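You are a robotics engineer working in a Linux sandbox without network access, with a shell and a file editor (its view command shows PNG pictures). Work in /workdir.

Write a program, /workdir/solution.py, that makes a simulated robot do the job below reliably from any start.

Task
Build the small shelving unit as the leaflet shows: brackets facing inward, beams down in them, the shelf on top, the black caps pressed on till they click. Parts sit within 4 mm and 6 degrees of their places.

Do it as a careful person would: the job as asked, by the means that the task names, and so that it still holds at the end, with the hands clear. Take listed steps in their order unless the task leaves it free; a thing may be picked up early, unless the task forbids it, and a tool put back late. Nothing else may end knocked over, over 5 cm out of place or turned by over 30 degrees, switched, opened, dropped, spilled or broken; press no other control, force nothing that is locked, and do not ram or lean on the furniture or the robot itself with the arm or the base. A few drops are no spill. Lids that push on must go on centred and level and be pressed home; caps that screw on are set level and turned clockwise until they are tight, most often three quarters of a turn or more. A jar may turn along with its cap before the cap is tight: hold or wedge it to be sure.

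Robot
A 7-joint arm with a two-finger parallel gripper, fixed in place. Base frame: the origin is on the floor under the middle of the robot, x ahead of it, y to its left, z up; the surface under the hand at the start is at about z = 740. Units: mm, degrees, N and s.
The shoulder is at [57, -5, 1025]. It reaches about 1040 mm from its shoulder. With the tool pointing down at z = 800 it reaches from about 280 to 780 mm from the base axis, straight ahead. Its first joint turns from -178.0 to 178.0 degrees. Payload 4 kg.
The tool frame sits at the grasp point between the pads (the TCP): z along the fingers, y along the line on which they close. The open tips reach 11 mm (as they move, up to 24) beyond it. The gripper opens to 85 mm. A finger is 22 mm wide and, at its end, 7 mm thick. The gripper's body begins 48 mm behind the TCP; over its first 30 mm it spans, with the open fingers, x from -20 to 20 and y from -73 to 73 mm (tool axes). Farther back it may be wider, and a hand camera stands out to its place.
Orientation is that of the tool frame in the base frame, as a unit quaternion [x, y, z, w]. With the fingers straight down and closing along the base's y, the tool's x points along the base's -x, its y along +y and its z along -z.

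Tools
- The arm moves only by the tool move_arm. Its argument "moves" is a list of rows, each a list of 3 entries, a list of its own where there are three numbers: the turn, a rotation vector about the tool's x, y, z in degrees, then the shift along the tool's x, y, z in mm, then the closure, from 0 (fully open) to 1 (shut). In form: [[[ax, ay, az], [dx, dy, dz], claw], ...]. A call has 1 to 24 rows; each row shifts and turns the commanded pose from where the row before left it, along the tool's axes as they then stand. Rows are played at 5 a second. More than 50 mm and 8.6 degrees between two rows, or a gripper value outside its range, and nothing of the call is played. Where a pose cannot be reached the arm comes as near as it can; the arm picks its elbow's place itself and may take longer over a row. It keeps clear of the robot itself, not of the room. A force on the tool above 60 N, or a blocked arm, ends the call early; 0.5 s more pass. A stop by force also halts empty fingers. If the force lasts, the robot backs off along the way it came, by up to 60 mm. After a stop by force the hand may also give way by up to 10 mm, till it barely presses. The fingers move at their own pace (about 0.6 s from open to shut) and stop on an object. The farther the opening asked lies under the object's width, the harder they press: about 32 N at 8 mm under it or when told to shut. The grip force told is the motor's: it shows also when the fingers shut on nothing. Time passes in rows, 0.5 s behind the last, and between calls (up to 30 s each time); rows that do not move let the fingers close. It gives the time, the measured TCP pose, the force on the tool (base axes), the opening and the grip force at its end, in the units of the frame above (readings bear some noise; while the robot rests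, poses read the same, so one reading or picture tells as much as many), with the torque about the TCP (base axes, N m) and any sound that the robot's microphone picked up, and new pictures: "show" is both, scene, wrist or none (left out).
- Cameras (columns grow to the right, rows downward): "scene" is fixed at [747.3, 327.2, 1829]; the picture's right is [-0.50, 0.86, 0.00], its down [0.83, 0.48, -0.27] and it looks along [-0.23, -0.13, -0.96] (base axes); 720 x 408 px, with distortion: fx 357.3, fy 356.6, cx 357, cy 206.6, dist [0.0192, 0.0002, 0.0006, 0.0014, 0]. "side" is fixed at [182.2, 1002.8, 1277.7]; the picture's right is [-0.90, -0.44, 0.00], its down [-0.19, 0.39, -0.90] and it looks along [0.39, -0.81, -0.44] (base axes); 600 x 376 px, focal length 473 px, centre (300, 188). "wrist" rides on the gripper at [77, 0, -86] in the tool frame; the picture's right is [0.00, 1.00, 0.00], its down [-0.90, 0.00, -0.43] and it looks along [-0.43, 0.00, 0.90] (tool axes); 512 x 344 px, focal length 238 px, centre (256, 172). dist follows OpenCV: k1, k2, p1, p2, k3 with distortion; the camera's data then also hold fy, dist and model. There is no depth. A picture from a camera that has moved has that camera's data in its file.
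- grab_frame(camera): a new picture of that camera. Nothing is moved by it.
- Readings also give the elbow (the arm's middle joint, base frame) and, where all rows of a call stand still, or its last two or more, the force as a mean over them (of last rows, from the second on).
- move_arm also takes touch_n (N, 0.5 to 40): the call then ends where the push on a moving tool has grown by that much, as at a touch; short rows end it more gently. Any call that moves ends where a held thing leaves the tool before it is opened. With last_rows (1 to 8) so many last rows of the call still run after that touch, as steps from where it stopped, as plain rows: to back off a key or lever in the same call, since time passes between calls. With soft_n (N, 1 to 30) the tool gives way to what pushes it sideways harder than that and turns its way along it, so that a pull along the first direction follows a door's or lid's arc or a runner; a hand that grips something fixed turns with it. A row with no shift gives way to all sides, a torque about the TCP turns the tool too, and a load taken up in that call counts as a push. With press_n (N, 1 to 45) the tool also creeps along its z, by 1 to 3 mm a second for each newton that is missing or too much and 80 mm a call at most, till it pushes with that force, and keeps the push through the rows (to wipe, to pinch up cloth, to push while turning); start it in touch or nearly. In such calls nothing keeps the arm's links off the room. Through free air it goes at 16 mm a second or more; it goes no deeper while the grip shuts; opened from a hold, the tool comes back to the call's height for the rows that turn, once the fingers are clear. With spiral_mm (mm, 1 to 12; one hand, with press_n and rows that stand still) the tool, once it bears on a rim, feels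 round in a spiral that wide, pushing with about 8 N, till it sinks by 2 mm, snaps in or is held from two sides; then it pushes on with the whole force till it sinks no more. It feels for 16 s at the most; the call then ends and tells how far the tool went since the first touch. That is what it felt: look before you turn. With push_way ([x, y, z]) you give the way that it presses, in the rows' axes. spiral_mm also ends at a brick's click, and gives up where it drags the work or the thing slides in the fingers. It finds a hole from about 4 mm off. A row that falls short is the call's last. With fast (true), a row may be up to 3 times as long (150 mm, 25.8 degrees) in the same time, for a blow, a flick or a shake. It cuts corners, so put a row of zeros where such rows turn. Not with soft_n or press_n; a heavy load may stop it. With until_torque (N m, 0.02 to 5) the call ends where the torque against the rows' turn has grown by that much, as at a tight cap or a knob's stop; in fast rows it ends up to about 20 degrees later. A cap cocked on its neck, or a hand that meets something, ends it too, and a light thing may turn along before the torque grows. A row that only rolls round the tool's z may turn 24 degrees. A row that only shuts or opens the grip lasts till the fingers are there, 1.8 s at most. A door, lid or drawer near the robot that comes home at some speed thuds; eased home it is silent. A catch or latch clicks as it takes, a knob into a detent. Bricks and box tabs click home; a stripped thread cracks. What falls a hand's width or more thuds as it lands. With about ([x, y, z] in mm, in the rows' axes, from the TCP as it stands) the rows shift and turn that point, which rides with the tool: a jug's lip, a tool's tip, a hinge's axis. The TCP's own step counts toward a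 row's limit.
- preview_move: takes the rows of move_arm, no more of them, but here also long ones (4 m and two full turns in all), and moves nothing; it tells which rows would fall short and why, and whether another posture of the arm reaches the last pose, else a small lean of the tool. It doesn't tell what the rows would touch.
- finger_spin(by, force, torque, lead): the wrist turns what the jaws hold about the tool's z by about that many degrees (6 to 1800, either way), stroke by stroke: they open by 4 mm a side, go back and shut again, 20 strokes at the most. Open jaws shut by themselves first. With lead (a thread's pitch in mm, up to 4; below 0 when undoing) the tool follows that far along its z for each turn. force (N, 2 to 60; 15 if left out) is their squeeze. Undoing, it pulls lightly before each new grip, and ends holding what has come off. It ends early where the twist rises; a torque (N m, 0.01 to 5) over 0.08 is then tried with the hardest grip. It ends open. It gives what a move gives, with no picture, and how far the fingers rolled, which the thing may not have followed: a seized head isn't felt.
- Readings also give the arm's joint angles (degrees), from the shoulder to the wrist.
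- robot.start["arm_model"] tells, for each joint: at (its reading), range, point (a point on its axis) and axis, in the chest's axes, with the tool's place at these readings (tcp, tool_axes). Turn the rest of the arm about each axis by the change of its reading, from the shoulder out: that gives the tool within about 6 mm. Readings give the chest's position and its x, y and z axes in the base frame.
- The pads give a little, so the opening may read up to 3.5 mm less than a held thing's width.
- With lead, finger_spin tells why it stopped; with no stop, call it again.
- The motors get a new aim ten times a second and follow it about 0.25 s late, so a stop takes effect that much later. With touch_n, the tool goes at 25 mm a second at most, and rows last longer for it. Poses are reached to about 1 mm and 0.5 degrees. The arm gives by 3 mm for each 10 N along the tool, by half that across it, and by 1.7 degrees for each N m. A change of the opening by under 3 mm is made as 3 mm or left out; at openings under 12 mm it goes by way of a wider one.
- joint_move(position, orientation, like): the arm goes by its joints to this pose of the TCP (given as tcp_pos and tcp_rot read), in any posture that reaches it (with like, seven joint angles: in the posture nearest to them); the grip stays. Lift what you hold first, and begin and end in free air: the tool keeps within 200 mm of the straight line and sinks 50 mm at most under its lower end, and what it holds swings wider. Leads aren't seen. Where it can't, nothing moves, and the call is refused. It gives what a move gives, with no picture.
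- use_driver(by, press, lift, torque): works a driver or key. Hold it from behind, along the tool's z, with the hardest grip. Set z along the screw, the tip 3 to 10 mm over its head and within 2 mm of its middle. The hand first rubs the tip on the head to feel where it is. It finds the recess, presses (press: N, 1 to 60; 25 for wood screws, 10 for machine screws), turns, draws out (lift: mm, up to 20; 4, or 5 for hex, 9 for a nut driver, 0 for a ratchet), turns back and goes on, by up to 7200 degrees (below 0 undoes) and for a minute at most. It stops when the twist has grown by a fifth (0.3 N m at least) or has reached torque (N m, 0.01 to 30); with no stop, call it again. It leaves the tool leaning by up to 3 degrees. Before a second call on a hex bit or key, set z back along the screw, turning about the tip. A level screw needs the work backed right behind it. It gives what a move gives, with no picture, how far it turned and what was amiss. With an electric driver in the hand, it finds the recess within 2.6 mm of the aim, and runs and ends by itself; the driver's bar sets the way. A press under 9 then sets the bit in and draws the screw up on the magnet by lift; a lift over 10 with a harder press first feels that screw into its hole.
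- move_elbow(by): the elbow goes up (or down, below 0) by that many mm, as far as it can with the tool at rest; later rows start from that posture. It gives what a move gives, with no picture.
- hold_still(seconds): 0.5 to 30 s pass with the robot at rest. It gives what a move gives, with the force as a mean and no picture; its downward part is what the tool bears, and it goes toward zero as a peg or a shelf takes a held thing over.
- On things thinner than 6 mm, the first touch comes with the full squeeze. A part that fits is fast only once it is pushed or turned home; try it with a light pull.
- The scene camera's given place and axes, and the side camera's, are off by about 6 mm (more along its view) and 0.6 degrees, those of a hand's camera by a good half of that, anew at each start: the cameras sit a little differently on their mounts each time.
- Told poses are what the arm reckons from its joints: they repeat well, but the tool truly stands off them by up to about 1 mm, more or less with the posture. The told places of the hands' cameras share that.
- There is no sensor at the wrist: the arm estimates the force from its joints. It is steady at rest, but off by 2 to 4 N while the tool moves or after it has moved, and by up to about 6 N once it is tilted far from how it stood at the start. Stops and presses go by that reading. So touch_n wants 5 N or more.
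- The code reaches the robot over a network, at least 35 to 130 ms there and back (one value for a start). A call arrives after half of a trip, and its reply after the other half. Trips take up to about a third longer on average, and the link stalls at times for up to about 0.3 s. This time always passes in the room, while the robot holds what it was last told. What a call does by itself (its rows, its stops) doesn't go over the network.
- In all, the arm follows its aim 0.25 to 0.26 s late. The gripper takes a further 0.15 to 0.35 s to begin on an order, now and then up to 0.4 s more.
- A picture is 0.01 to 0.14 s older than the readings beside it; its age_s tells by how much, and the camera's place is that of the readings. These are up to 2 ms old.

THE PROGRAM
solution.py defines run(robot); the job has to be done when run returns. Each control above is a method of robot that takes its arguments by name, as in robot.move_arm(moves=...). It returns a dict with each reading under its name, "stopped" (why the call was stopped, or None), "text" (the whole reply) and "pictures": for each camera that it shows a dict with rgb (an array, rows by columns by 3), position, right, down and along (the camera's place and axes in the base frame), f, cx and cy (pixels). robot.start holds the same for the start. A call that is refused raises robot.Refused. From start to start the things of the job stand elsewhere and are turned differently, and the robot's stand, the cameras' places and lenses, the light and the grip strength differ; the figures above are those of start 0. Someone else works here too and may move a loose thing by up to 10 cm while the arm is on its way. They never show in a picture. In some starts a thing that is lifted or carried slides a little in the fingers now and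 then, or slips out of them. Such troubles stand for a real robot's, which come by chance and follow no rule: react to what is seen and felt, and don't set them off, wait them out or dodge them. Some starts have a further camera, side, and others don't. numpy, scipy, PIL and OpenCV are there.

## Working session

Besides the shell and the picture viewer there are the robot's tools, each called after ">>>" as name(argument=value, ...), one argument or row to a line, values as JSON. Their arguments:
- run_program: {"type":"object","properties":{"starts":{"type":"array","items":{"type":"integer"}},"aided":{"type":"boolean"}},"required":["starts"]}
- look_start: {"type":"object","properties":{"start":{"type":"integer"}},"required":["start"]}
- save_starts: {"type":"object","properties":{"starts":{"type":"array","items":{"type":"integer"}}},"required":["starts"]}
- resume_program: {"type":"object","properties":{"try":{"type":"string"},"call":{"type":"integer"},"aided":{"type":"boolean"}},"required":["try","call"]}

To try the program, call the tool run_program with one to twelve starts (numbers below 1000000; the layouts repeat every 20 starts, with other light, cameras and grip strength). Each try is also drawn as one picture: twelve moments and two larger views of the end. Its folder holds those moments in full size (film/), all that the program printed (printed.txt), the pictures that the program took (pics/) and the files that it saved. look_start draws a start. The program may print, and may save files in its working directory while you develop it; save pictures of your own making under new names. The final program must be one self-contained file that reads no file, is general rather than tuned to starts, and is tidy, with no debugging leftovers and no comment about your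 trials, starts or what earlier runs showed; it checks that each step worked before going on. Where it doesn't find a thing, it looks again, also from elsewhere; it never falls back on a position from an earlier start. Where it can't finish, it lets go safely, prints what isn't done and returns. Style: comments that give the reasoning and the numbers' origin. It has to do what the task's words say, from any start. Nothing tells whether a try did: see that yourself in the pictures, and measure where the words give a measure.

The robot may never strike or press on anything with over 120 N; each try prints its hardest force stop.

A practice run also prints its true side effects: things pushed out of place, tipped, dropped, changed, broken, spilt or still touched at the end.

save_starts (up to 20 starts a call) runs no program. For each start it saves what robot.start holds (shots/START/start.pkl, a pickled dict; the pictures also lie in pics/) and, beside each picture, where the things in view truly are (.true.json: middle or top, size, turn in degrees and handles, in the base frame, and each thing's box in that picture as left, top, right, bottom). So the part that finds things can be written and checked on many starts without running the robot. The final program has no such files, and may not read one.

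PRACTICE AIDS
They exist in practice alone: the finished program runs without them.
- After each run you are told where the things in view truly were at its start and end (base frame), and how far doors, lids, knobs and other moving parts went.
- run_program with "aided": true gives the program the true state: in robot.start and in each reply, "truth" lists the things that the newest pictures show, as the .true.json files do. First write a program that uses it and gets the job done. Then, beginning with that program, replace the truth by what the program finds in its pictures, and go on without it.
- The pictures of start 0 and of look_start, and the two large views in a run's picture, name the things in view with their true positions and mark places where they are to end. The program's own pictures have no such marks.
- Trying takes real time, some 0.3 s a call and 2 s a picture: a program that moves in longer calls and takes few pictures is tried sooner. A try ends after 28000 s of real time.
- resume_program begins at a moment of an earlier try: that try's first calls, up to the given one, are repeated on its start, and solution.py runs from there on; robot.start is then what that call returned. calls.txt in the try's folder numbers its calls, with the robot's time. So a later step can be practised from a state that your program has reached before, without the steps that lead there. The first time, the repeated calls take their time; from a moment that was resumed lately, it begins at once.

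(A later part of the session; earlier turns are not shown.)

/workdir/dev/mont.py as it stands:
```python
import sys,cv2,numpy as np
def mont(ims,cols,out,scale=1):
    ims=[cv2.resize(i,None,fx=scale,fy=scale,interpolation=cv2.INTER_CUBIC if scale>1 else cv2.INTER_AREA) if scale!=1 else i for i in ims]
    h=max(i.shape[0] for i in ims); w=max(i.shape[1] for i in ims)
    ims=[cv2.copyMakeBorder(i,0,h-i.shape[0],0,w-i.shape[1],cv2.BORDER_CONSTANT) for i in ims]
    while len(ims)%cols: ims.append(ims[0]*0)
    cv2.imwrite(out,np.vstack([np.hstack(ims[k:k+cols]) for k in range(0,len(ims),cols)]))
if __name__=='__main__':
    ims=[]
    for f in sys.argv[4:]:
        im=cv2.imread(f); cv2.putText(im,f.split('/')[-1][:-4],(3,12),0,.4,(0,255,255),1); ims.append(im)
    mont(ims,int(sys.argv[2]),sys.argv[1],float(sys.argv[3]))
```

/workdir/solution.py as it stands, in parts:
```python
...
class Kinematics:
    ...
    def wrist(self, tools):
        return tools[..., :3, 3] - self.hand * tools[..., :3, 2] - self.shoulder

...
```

>>> run_program(
  starts=[16400,17504,18605,19709,20812,21917],
)

```text
start 16400: the program ran to its end; ended at 1255 s after 736 calls; force stops 0; side effects: none; picture: runs/044_start16400/film.png
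truly, at the start (base frame, mm): shelving post middle [614.0, -86.0, 829.0], turned -90.0 degrees; shelving post middle [614.0, -142.0, 829.0], turned -90.0 degrees; shelving post middle [614.0, -198.0, 829.0], turned -90.0 degrees; shelving post middle [614.0, -254.0, 829.0], turned -90.0 degrees; long beam middle [676.0, 18.0, 746.0], turned -92.0 degrees; long beam middle [491.0, -165.0, 760.0], turned -90.0 degrees; short beam middle [445.0, -165.0, 760.0], turned -90.0 degrees; short beam middle [399.0, -165.0, 760.0], turned -90.0 degrees; steel shelf middle [563.0, 380.0, 776.0], turned -90.0 degrees; post cap middle [548.0, 543.0, 748.0], turned -152.0 degrees; post cap middle [449.0, 397.0, 757.0], turned 165.0 degrees; post cap middle [363.0, 93.0, 753.0], turned -97.0 degrees; post cap middle [391.0, 363.0, 757.0], turned 32.0 degrees; shelving base middle [513.0, 110.0, 766.0], turned -90.0 degrees; shelving kit board middle [513.0, 110.0, 751.0], turned -90.0 degrees
truly, at the end (base frame, mm): shelving post middle [569.0, 214.0, 837.0], turned 180.0 degrees; shelving post middle [457.0, 215.0, 837.0], turned -90.0 degrees; shelving post middle [570.0, 5.0, 837.0], turned 90.0 degrees; shelving post middle [456.0, 6.0, 837.0], turned -1.0 degrees; long beam middle [451.0, 110.0, 872.0], turned 90.0 degrees; long beam middle [575.0, 109.0, 872.0], turned -90.0 degrees; short beam middle [513.0, 220.0, 872.0], turned 180.0 degrees; short beam middle [513.0, 0.0, 872.0], turned 0.0 degrees; steel shelf middle [513.0, 110.0, 896.0], turned 90.0 degrees; post cap middle [575.0, 0.0, 917.0], turned 0.0 degrees; post cap middle [451.0, 220.0, 917.0], turned 90.0 degrees; post cap middle [575.0, 220.0, 917.0], turned 90.0 degrees; post cap middle [451.0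, 1.0, 917.0], turned -90.0 degrees; shelving base middle [513.0, 110.0, 766.0], turned -90.0 degrees; shelving kit board middle [513.0, 110.0, 751.0], turned -90.0 degrees
Trying anew: the fingers did not get hold of the long beam.
Trying anew: the fingers did not get hold of the cap.
Trying anew: the cap is not where it was.
The unit is built.

start 17504: the program ran to its end; ended at 1410 s after 786 calls; force stops 0; side effects: none; picture: runs/044_start17504/film.png
truly, at the start (base frame, mm): shelving post middle [664.0, -85.0, 829.0], turned -90.0 degrees; shelving post middle [664.0, -141.0, 829.0], turned -90.0 degrees; shelving post middle [664.0, -197.0, 829.0], turned -90.0 degrees; shelving post middle [664.0, -253.0, 829.0], turned -90.0 degrees; long beam middle [588.0, -165.0, 760.0], turned -90.0 degrees; long beam middle [477.0, -231.0, 760.0], turned -152.0 degrees; short beam middle [481.0, -76.0, 760.0], turned 70.0 degrees; short beam middle [405.0, -29.0, 746.0], turned -89.0 degrees; steel shelf middle [613.0, 380.0, 776.0], turned -90.0 degrees; post cap middle [447.0, 523.0, 753.0], turned -169.0 degrees; post cap middle [444.0, 402.0, 757.0], turned -22.0 degrees; post cap middle [478.0, 354.0, 757.0], turned -98.0 degrees; post cap middle [699.0, 149.0, 757.0], turned -95.0 degrees; shelving base middle [563.0, 110.0, 766.0], turned -90.0 degrees; shelving kit board middle [563.0, 110.0, 751.0], turned -90.0 degrees
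truly, at the end (base frame, mm): shelving post middle [620.0, 215.0, 837.0], turned -180.0 degrees; shelving post middle [506.0, 215.0, 837.0], turned -90.0 degrees; shelving post middle [620.0, 6.0, 837.0], turned 90.0 degrees; shelving post middle [507.0, 6.0, 837.0], turned 0.0 degrees; long beam middle [625.0, 110.0, 872.0], turned -90.0 degrees; long beam middle [501.0, 110.0, 872.0], turned 90.0 degrees; short beam middle [563.0, 220.0, 872.0], turned 0.0 degrees; short beam middle [563.0, 0.0, 872.0], turned -180.0 degrees; steel shelf middle [564.0, 111.0, 896.0], turned 90.0 degrees; post cap middle [625.0, 1.0, 917.0], turned -90.0 degrees; post cap middle [501.0, 220.0, 917.0], turned 0.0 degrees; post cap middle [625.0, 220.0, 917.0], turned 90.0 degrees; post cap middle [501.0, 0.0, 917.0], turned 0.0 degrees; shelving base middle [563.0, 110.0, 766.0], turned -90.0 degrees; shelving kit board middle [563.0, 110.0, 751.0], turned -90.0 degrees
truly, parts that move: gift box right side turns from 90 (shut) to 0 (open) degrees: 0 at the start, 0 to 0 on the way, 0 at the end; gift box back wall turns from 90 (shut) to 0 (open) degrees: -0 at the start, -0 to -0 on the way, -0 at the end; gift box right lid wing turns from 90 (shut) to 0 (open) degrees: 0 at the start, 0 to 0 on the way, 0 at the end; gift box lid turns from 90 (shut) to 0 (open) degrees: 0 at the start, 0 to 0 on the way, 0 at the end; gift box right back ear turns from 90 (shut) to 0 (open) degrees: 0 at the start, 0 to 0 on the way, 0 at the end
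Trying anew: the cap is not where it was.
The unit is built.

start 18605: the program ran to its end; ended at 1074 s after 635 calls; force stops 0; side effects: none; picture: runs/044_start18605/film.png
truly, at the start (base frame, mm): shelving post middle [664.0, -185.0, 829.0], turned -90.0 degrees; shelving post middle [664.0, -241.0, 829.0], turned -90.0 degrees; shelving post middle [664.0, -297.0, 829.0], turned -90.0 degrees; shelving post middle [664.0, -353.0, 829.0], turned -90.0 degrees; long beam middle [588.0, -265.0, 760.0], turned -90.0 degrees; long beam middle [541.0, -265.0, 760.0], turned -90.0 degrees; short beam middle [495.0, -265.0, 760.0], turned -90.0 degrees; short beam middle [687.0, -138.0, 760.0], turned 178.0 degrees; steel shelf middle [613.0, 280.0, 776.0], turned -90.0 degrees; post cap middle [448.0, 396.0, 757.0], turned 42.0 degrees; post cap middle [545.0, 422.0, 753.0], turned 124.0 degrees; post cap middle [467.0, 190.0, 757.0], turned 0.0 degrees; post cap middle [682.0, -17.0, 757.0], turned 16.0 degrees; shelving base middle [563.0, 10.0, 766.0], turned -90.0 degrees; shelving kit board middle [563.0, 10.0, 751.0], turned -90.0 degrees
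truly, at the end (base frame, mm): shelving post middle [619.0, 115.0, 837.0], turned 180.0 degrees; shelving post middle [507.0, 115.0, 837.0], turned -90.0 degrees; shelving post middle [620.0, -94.0, 837.0], turned 90.0 degrees; shelving post middle [507.0, -94.0, 837.0], turned 0.0 degrees; long beam middle [501.0, 11.0, 872.0], turned -90.0 degrees; long beam middle [625.0, 10.0, 872.0], turned -90.0 degrees; short beam middle [563.0, -100.0, 872.0], turned 0.0 degrees; short beam middle [563.0, 121.0, 872.0], turned 0.0 degrees; steel shelf middle [562.0, 11.0, 896.0], turned 90.0 degrees; post cap middle [501.0, 120.0, 917.0], turned 91.0 degrees; post cap middle [625.0, -99.0, 917.0], turned 90.0 degrees; post cap middle [625.0, 120.0, 917.0], turned 90.0 degrees; post cap middle [501.0, -100.0, 917.0], turned 90.0 degrees; shelving base middle [563.0, 10.0, 766.0], turned -90.0 degrees; shelving kit board middle [563.0, 10.0, 751.0], turned -90.0 degrees
The unit is built.

start 19709: the program ran to its end; ended at 1139 s after 632 calls; force stops 0; side effects: none; picture: runs/044_start19709/film.png
truly, at the start (base frame, mm): shelving post middle [564.0, -86.0, 829.0], turned -90.0 degrees; shelving post middle [564.0, -142.0, 829.0], turned -90.0 degrees; shelving post middle [564.0, -198.0, 829.0], turned -90.0 degrees; shelving post middle [564.0, -254.0, 829.0], turned -90.0 degrees; long beam middle [488.0, -165.0, 760.0], turned -90.0 degrees; long beam middle [309.0, -85.0, 746.0], turned 91.0 degrees; short beam middle [588.0, 3.0, 760.0], turned -105.0 degrees; short beam middle [326.0, -252.0, 760.0], turned 127.0 degrees; steel shelf middle [513.0, 380.0, 776.0], turned -90.0 degrees; post cap middle [477.0, 545.0, 748.0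], turned 4.0 degrees; post cap middle [346.0, 356.0, 757.0], turned 135.0 degrees; post cap middle [387.0, 300.0, 757.0], turned 13.0 degrees; post cap middle [578.0, 239.0, 757.0], turned -96.0 degrees; shelving base middle [463.0, 110.0, 766.0], turned -90.0 degrees; shelving kit board middle [463.0, 110.0, 751.0], turned -90.0 degrees; shelving leaflet middle [765.0, 372.0, 873.0], turned -86.0 degrees
truly, at the end (base frame, mm): shelving post middle [519.0, 215.0, 837.0], turned 180.0 degrees; shelving post middle [406.0, 214.0, 837.0], turned -90.0 degrees; shelving post middle [520.0, 6.0, 837.0], turned 90.0 degrees; shelving post middle [406.0, 6.0, 837.0], turned 0.0 degrees; long beam middle [401.0, 110.0, 872.0], turned -90.0 degrees; long beam middle [525.0, 110.0, 872.0], turned 90.0 degrees; short beam middle [463.0, 220.0, 872.0], turned 0.0 degrees; short beam middle [462.0, 0.0, 872.0], turned 180.0 degrees; steel shelf middle [463.0, 111.0, 896.0], turned 90.0 degrees; post cap middle [401.0, 0.0, 917.0], turned 90.0 degrees; post cap middle [525.0, 0.0, 917.0], turned -180.0 degrees; post cap middle [401.0, 220.0, 917.0], turned -180.0 degrees; post cap middle [525.0, 220.0, 917.0], turned 0.0 degrees; shelving base middle [463.0, 110.0, 766.0], turned -90.0 degrees; shelving kit board middle [463.0, 110.0, 751.0], turned -90.0 degrees
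The unit is built.

start 20812: the program ran to its end; ended at 1143 s after 621 calls; force stops 0; side effects: none; picture: runs/044_start20812/film.png
truly, at the start (base frame, mm): shelving post middle [714.0, -135.0, 829.0], turned -90.0 degrees; shelving post middle [714.0, -191.0, 829.0], turned -90.0 degrees; shelving post middle [714.0, -247.0, 829.0], turned -90.0 degrees; shelving post middle [714.0, -303.0, 829.0], turned -90.0 degrees; long beam middle [638.0, -215.0, 760.0], turned -90.0 degrees; long beam middle [591.0, -215.0, 760.0], turned -90.0 degrees; short beam middle [545.0, -215.0, 760.0], turned -90.0 degrees; short beam middle [461.0, -240.0, 758.0], turned -122.0 degrees; steel shelf middle [591.0, 314.0, 773.0], turned 0.0 degrees; post cap middle [606.0, 475.0, 753.0], turned 64.0 degrees; post cap middle [508.0, 419.0, 757.0], turned -49.0 degrees; post cap middle [491.0, 43.0, 757.0], turned -113.0 degrees; post cap middle [500.0, 159.0, 757.0], turned 124.0 degrees
truly, at the end (base frame, mm): shelving post middle [669.0, 165.0, 837.0], turned -180.0 degrees; shelving post middle [557.0, 165.0, 837.0], turned -90.0 degrees; shelving post middle [669.0, -44.0, 837.0], turned 90.0 degrees; shelving post middle [557.0, -45.0, 837.0], turned 0.0 degrees; long beam middle [551.0, 60.0, 872.0], turned -90.0 degrees; long beam middle [675.0, 60.0, 872.0], turned -90.0 degrees; short beam middle [613.0, 170.0, 872.0], turned -180.0 degrees; short beam middle [613.0, -50.0, 872.0], turned -180.0 degrees; steel shelf middle [612.0, 60.0, 896.0], turned -90.0 degrees; post cap middle [551.0, -50.0, 917.0], turned 1.0 degrees; post cap middle [675.0, -50.0, 917.0], turned -90.0 degrees; post cap middle [675.0, 171.0, 917.0],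 turned -90.0 degrees; post cap middle [551.0, 170.0, 917.0], turned 0.0 degrees; shelving base middle [613.0, 60.0, 766.0], turned -90.0 degrees; shelving kit board middle [613.0, 60.0, 751.0], turned -90.0 degrees
The unit is built.

start 21917: the program ran to its end; ended at 1097 s after 637 calls; force stops 0; side effects: none; picture: runs/044_start21917/film.png
truly, at the start (base frame, mm): shelving post middle [664.0, -135.0, 829.0], turned -90.0 degrees; shelving post middle [664.0, -191.0, 829.0], turned -90.0 degrees; shelving post middle [664.0, -247.0, 829.0], turned -90.0 degrees; shelving post middle [664.0, -303.0, 829.0], turned -90.0 degrees; long beam middle [588.0, -215.0, 760.0], turned -90.0 degrees; long beam middle [541.0, -215.0, 760.0], turned -90.0 degrees; short beam middle [495.0, -215.0, 760.0], turned -90.0 degrees; short beam middle [470.0, -327.0, 760.0], turned -1.0 degrees; steel shelf middle [613.0, 330.0, 776.0], turned -90.0 degrees; post cap middle [513.0, 439.0, 757.0], turned 28.0 degrees; post cap middle [448.0, 421.0, 757.0], turned 65.0 degrees; post cap middle [437.0, 314.0, 757.0], turned 39.0 degrees; post cap middle [692.0, 81.0, 757.0], turned -12.0 degrees; shelving base middle [563.0, 60.0, 766.0], turned -90.0 degrees
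truly, at the end (base frame, mm): shelving post middle [620.0, 165.0, 837.0], turned 180.0 degrees; shelving post middle [506.0, 165.0, 837.0], turned -90.0 degrees; shelving post middle [619.0, -44.0, 837.0], turned 90.0 degrees; shelving post middle [507.0, -44.0, 837.0], turned 0.0 degrees; long beam middle [501.0, 60.0, 872.0], turned -90.0 degrees; long beam middle [625.0, 60.0, 872.0], turned -90.0 degrees; short beam middle [563.0, 170.0, 872.0], turned 0.0 degrees; short beam middle [563.0, -50.0, 872.0], turned 0.0 degrees; steel shelf middle [563.0, 60.0, 896.0], turned 90.0 degrees; post cap middle [625.0, -50.0, 917.0], turned 180.0 degrees; post cap middle [501.0, 170.0, 917.0], turned -180.0 degrees; post cap middle [625.0, 170.0, 917.0], turned -180.0 degrees; post cap middle [501.0, -50.0, 917.0], turned 90.0 degrees; shelving base middle [563.0, 60.0, 766.0], turned -90.0 degrees; shelving kit board middle [563.0, 60.0, 751.0], turned -90.0 degrees
The unit is built.
```

```bash
cd /workdir; md5sum solution.py final_v2.py runs/0{39,40,44}_*/solution.py | cut -d' ' -f1 | sort | uniq -c; cat runs/0{39,40,44}_*/printed.txt | sed 's/stopped in row [0-9]*: //' | sort | uniq -c | sort -rn; echo; grep -l "left the tool" runs/0{39,40,44}_*/printed.txt | wc -l; grep -l "Trying" runs/0{39,40,44}_*/printed.txt | wc -l
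python3 - <<'E'
import glob,cv2,sys
sys.path.insert(0,'dev')
from mont import mont
ims=[]
for d in sorted(glob.glob('runs/039_*')+glob.glob('runs/040_*')+glob.glob('runs/044_*')):
    f=sorted(glob.glob(d+'/pics/*wrist.png'),key=lambda f:int(f.split('/')[-1].split('_')[0]))[-1]
    im=cv2.imread(f); cv2.putText(im,d.split('start')[1],(5,25),0,.9,(0,255,255),2); ims.append(im)
mont(ims,5,'v/a.png',.62)
E
```

```text
     22 cf1ddc70b1667f81e7449b04ed4d167b
     20 The unit is built.
     11 Trying anew: the held thing left the tool.
      7 Trying anew: the cap is not where it was.
      4 Trying anew: the fingers did not get hold of the cap.
      2 Trying anew: the fingers did not get hold of the long beam.
      1 Trying anew: the short beam is not where it was.
      1 Trying anew: the short beam has moved.
      1 Trying anew: the shelf does not go in.
      1 Trying anew: the cap has moved.
      1 Trying anew: no free way.

5
10
```

View /workdir/v/a.png

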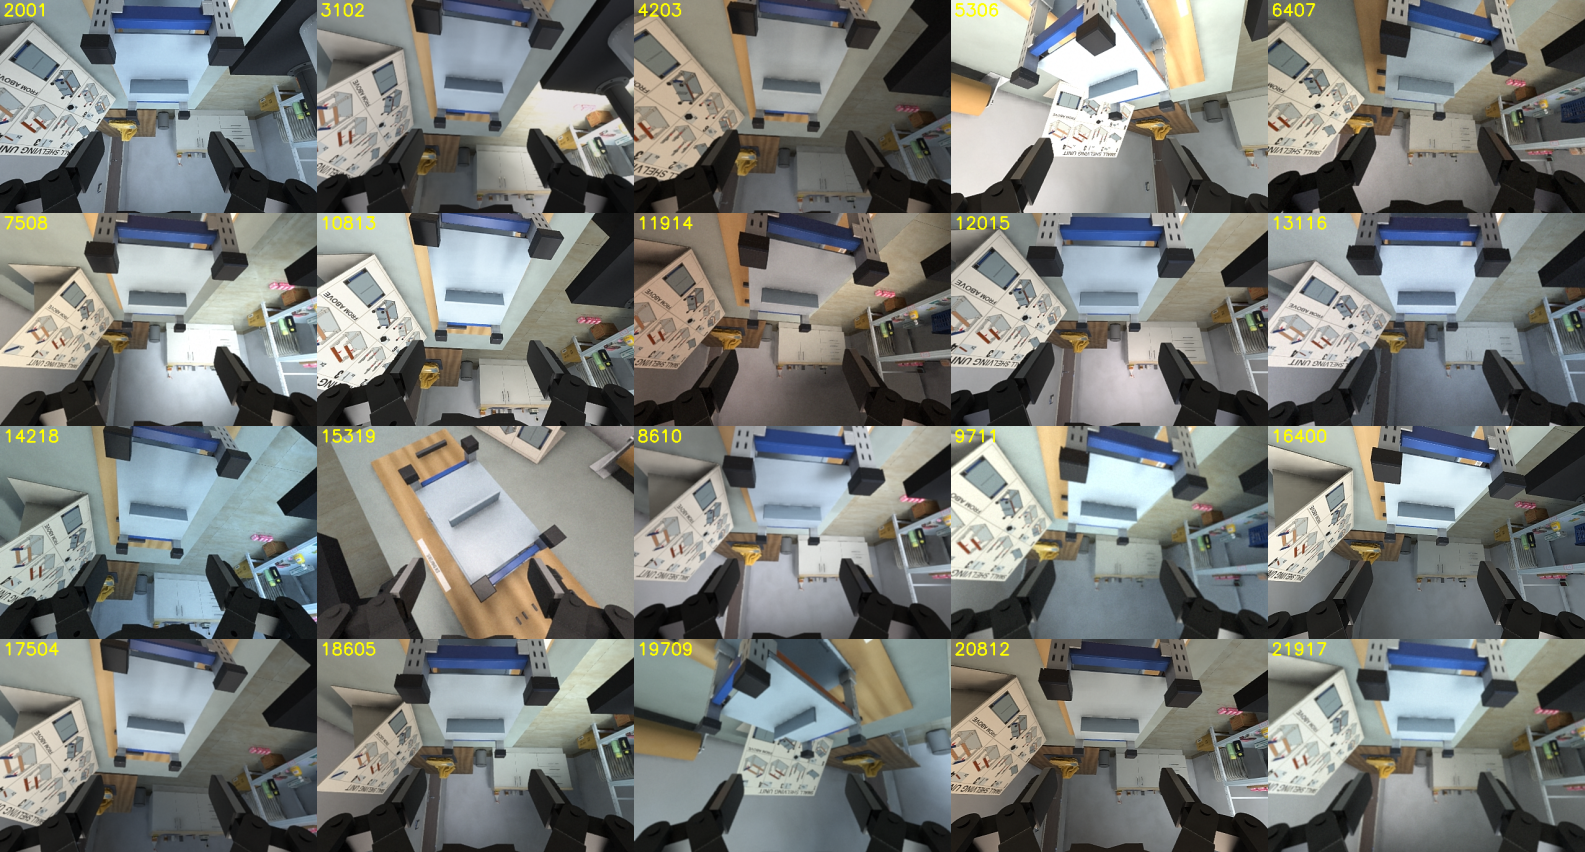

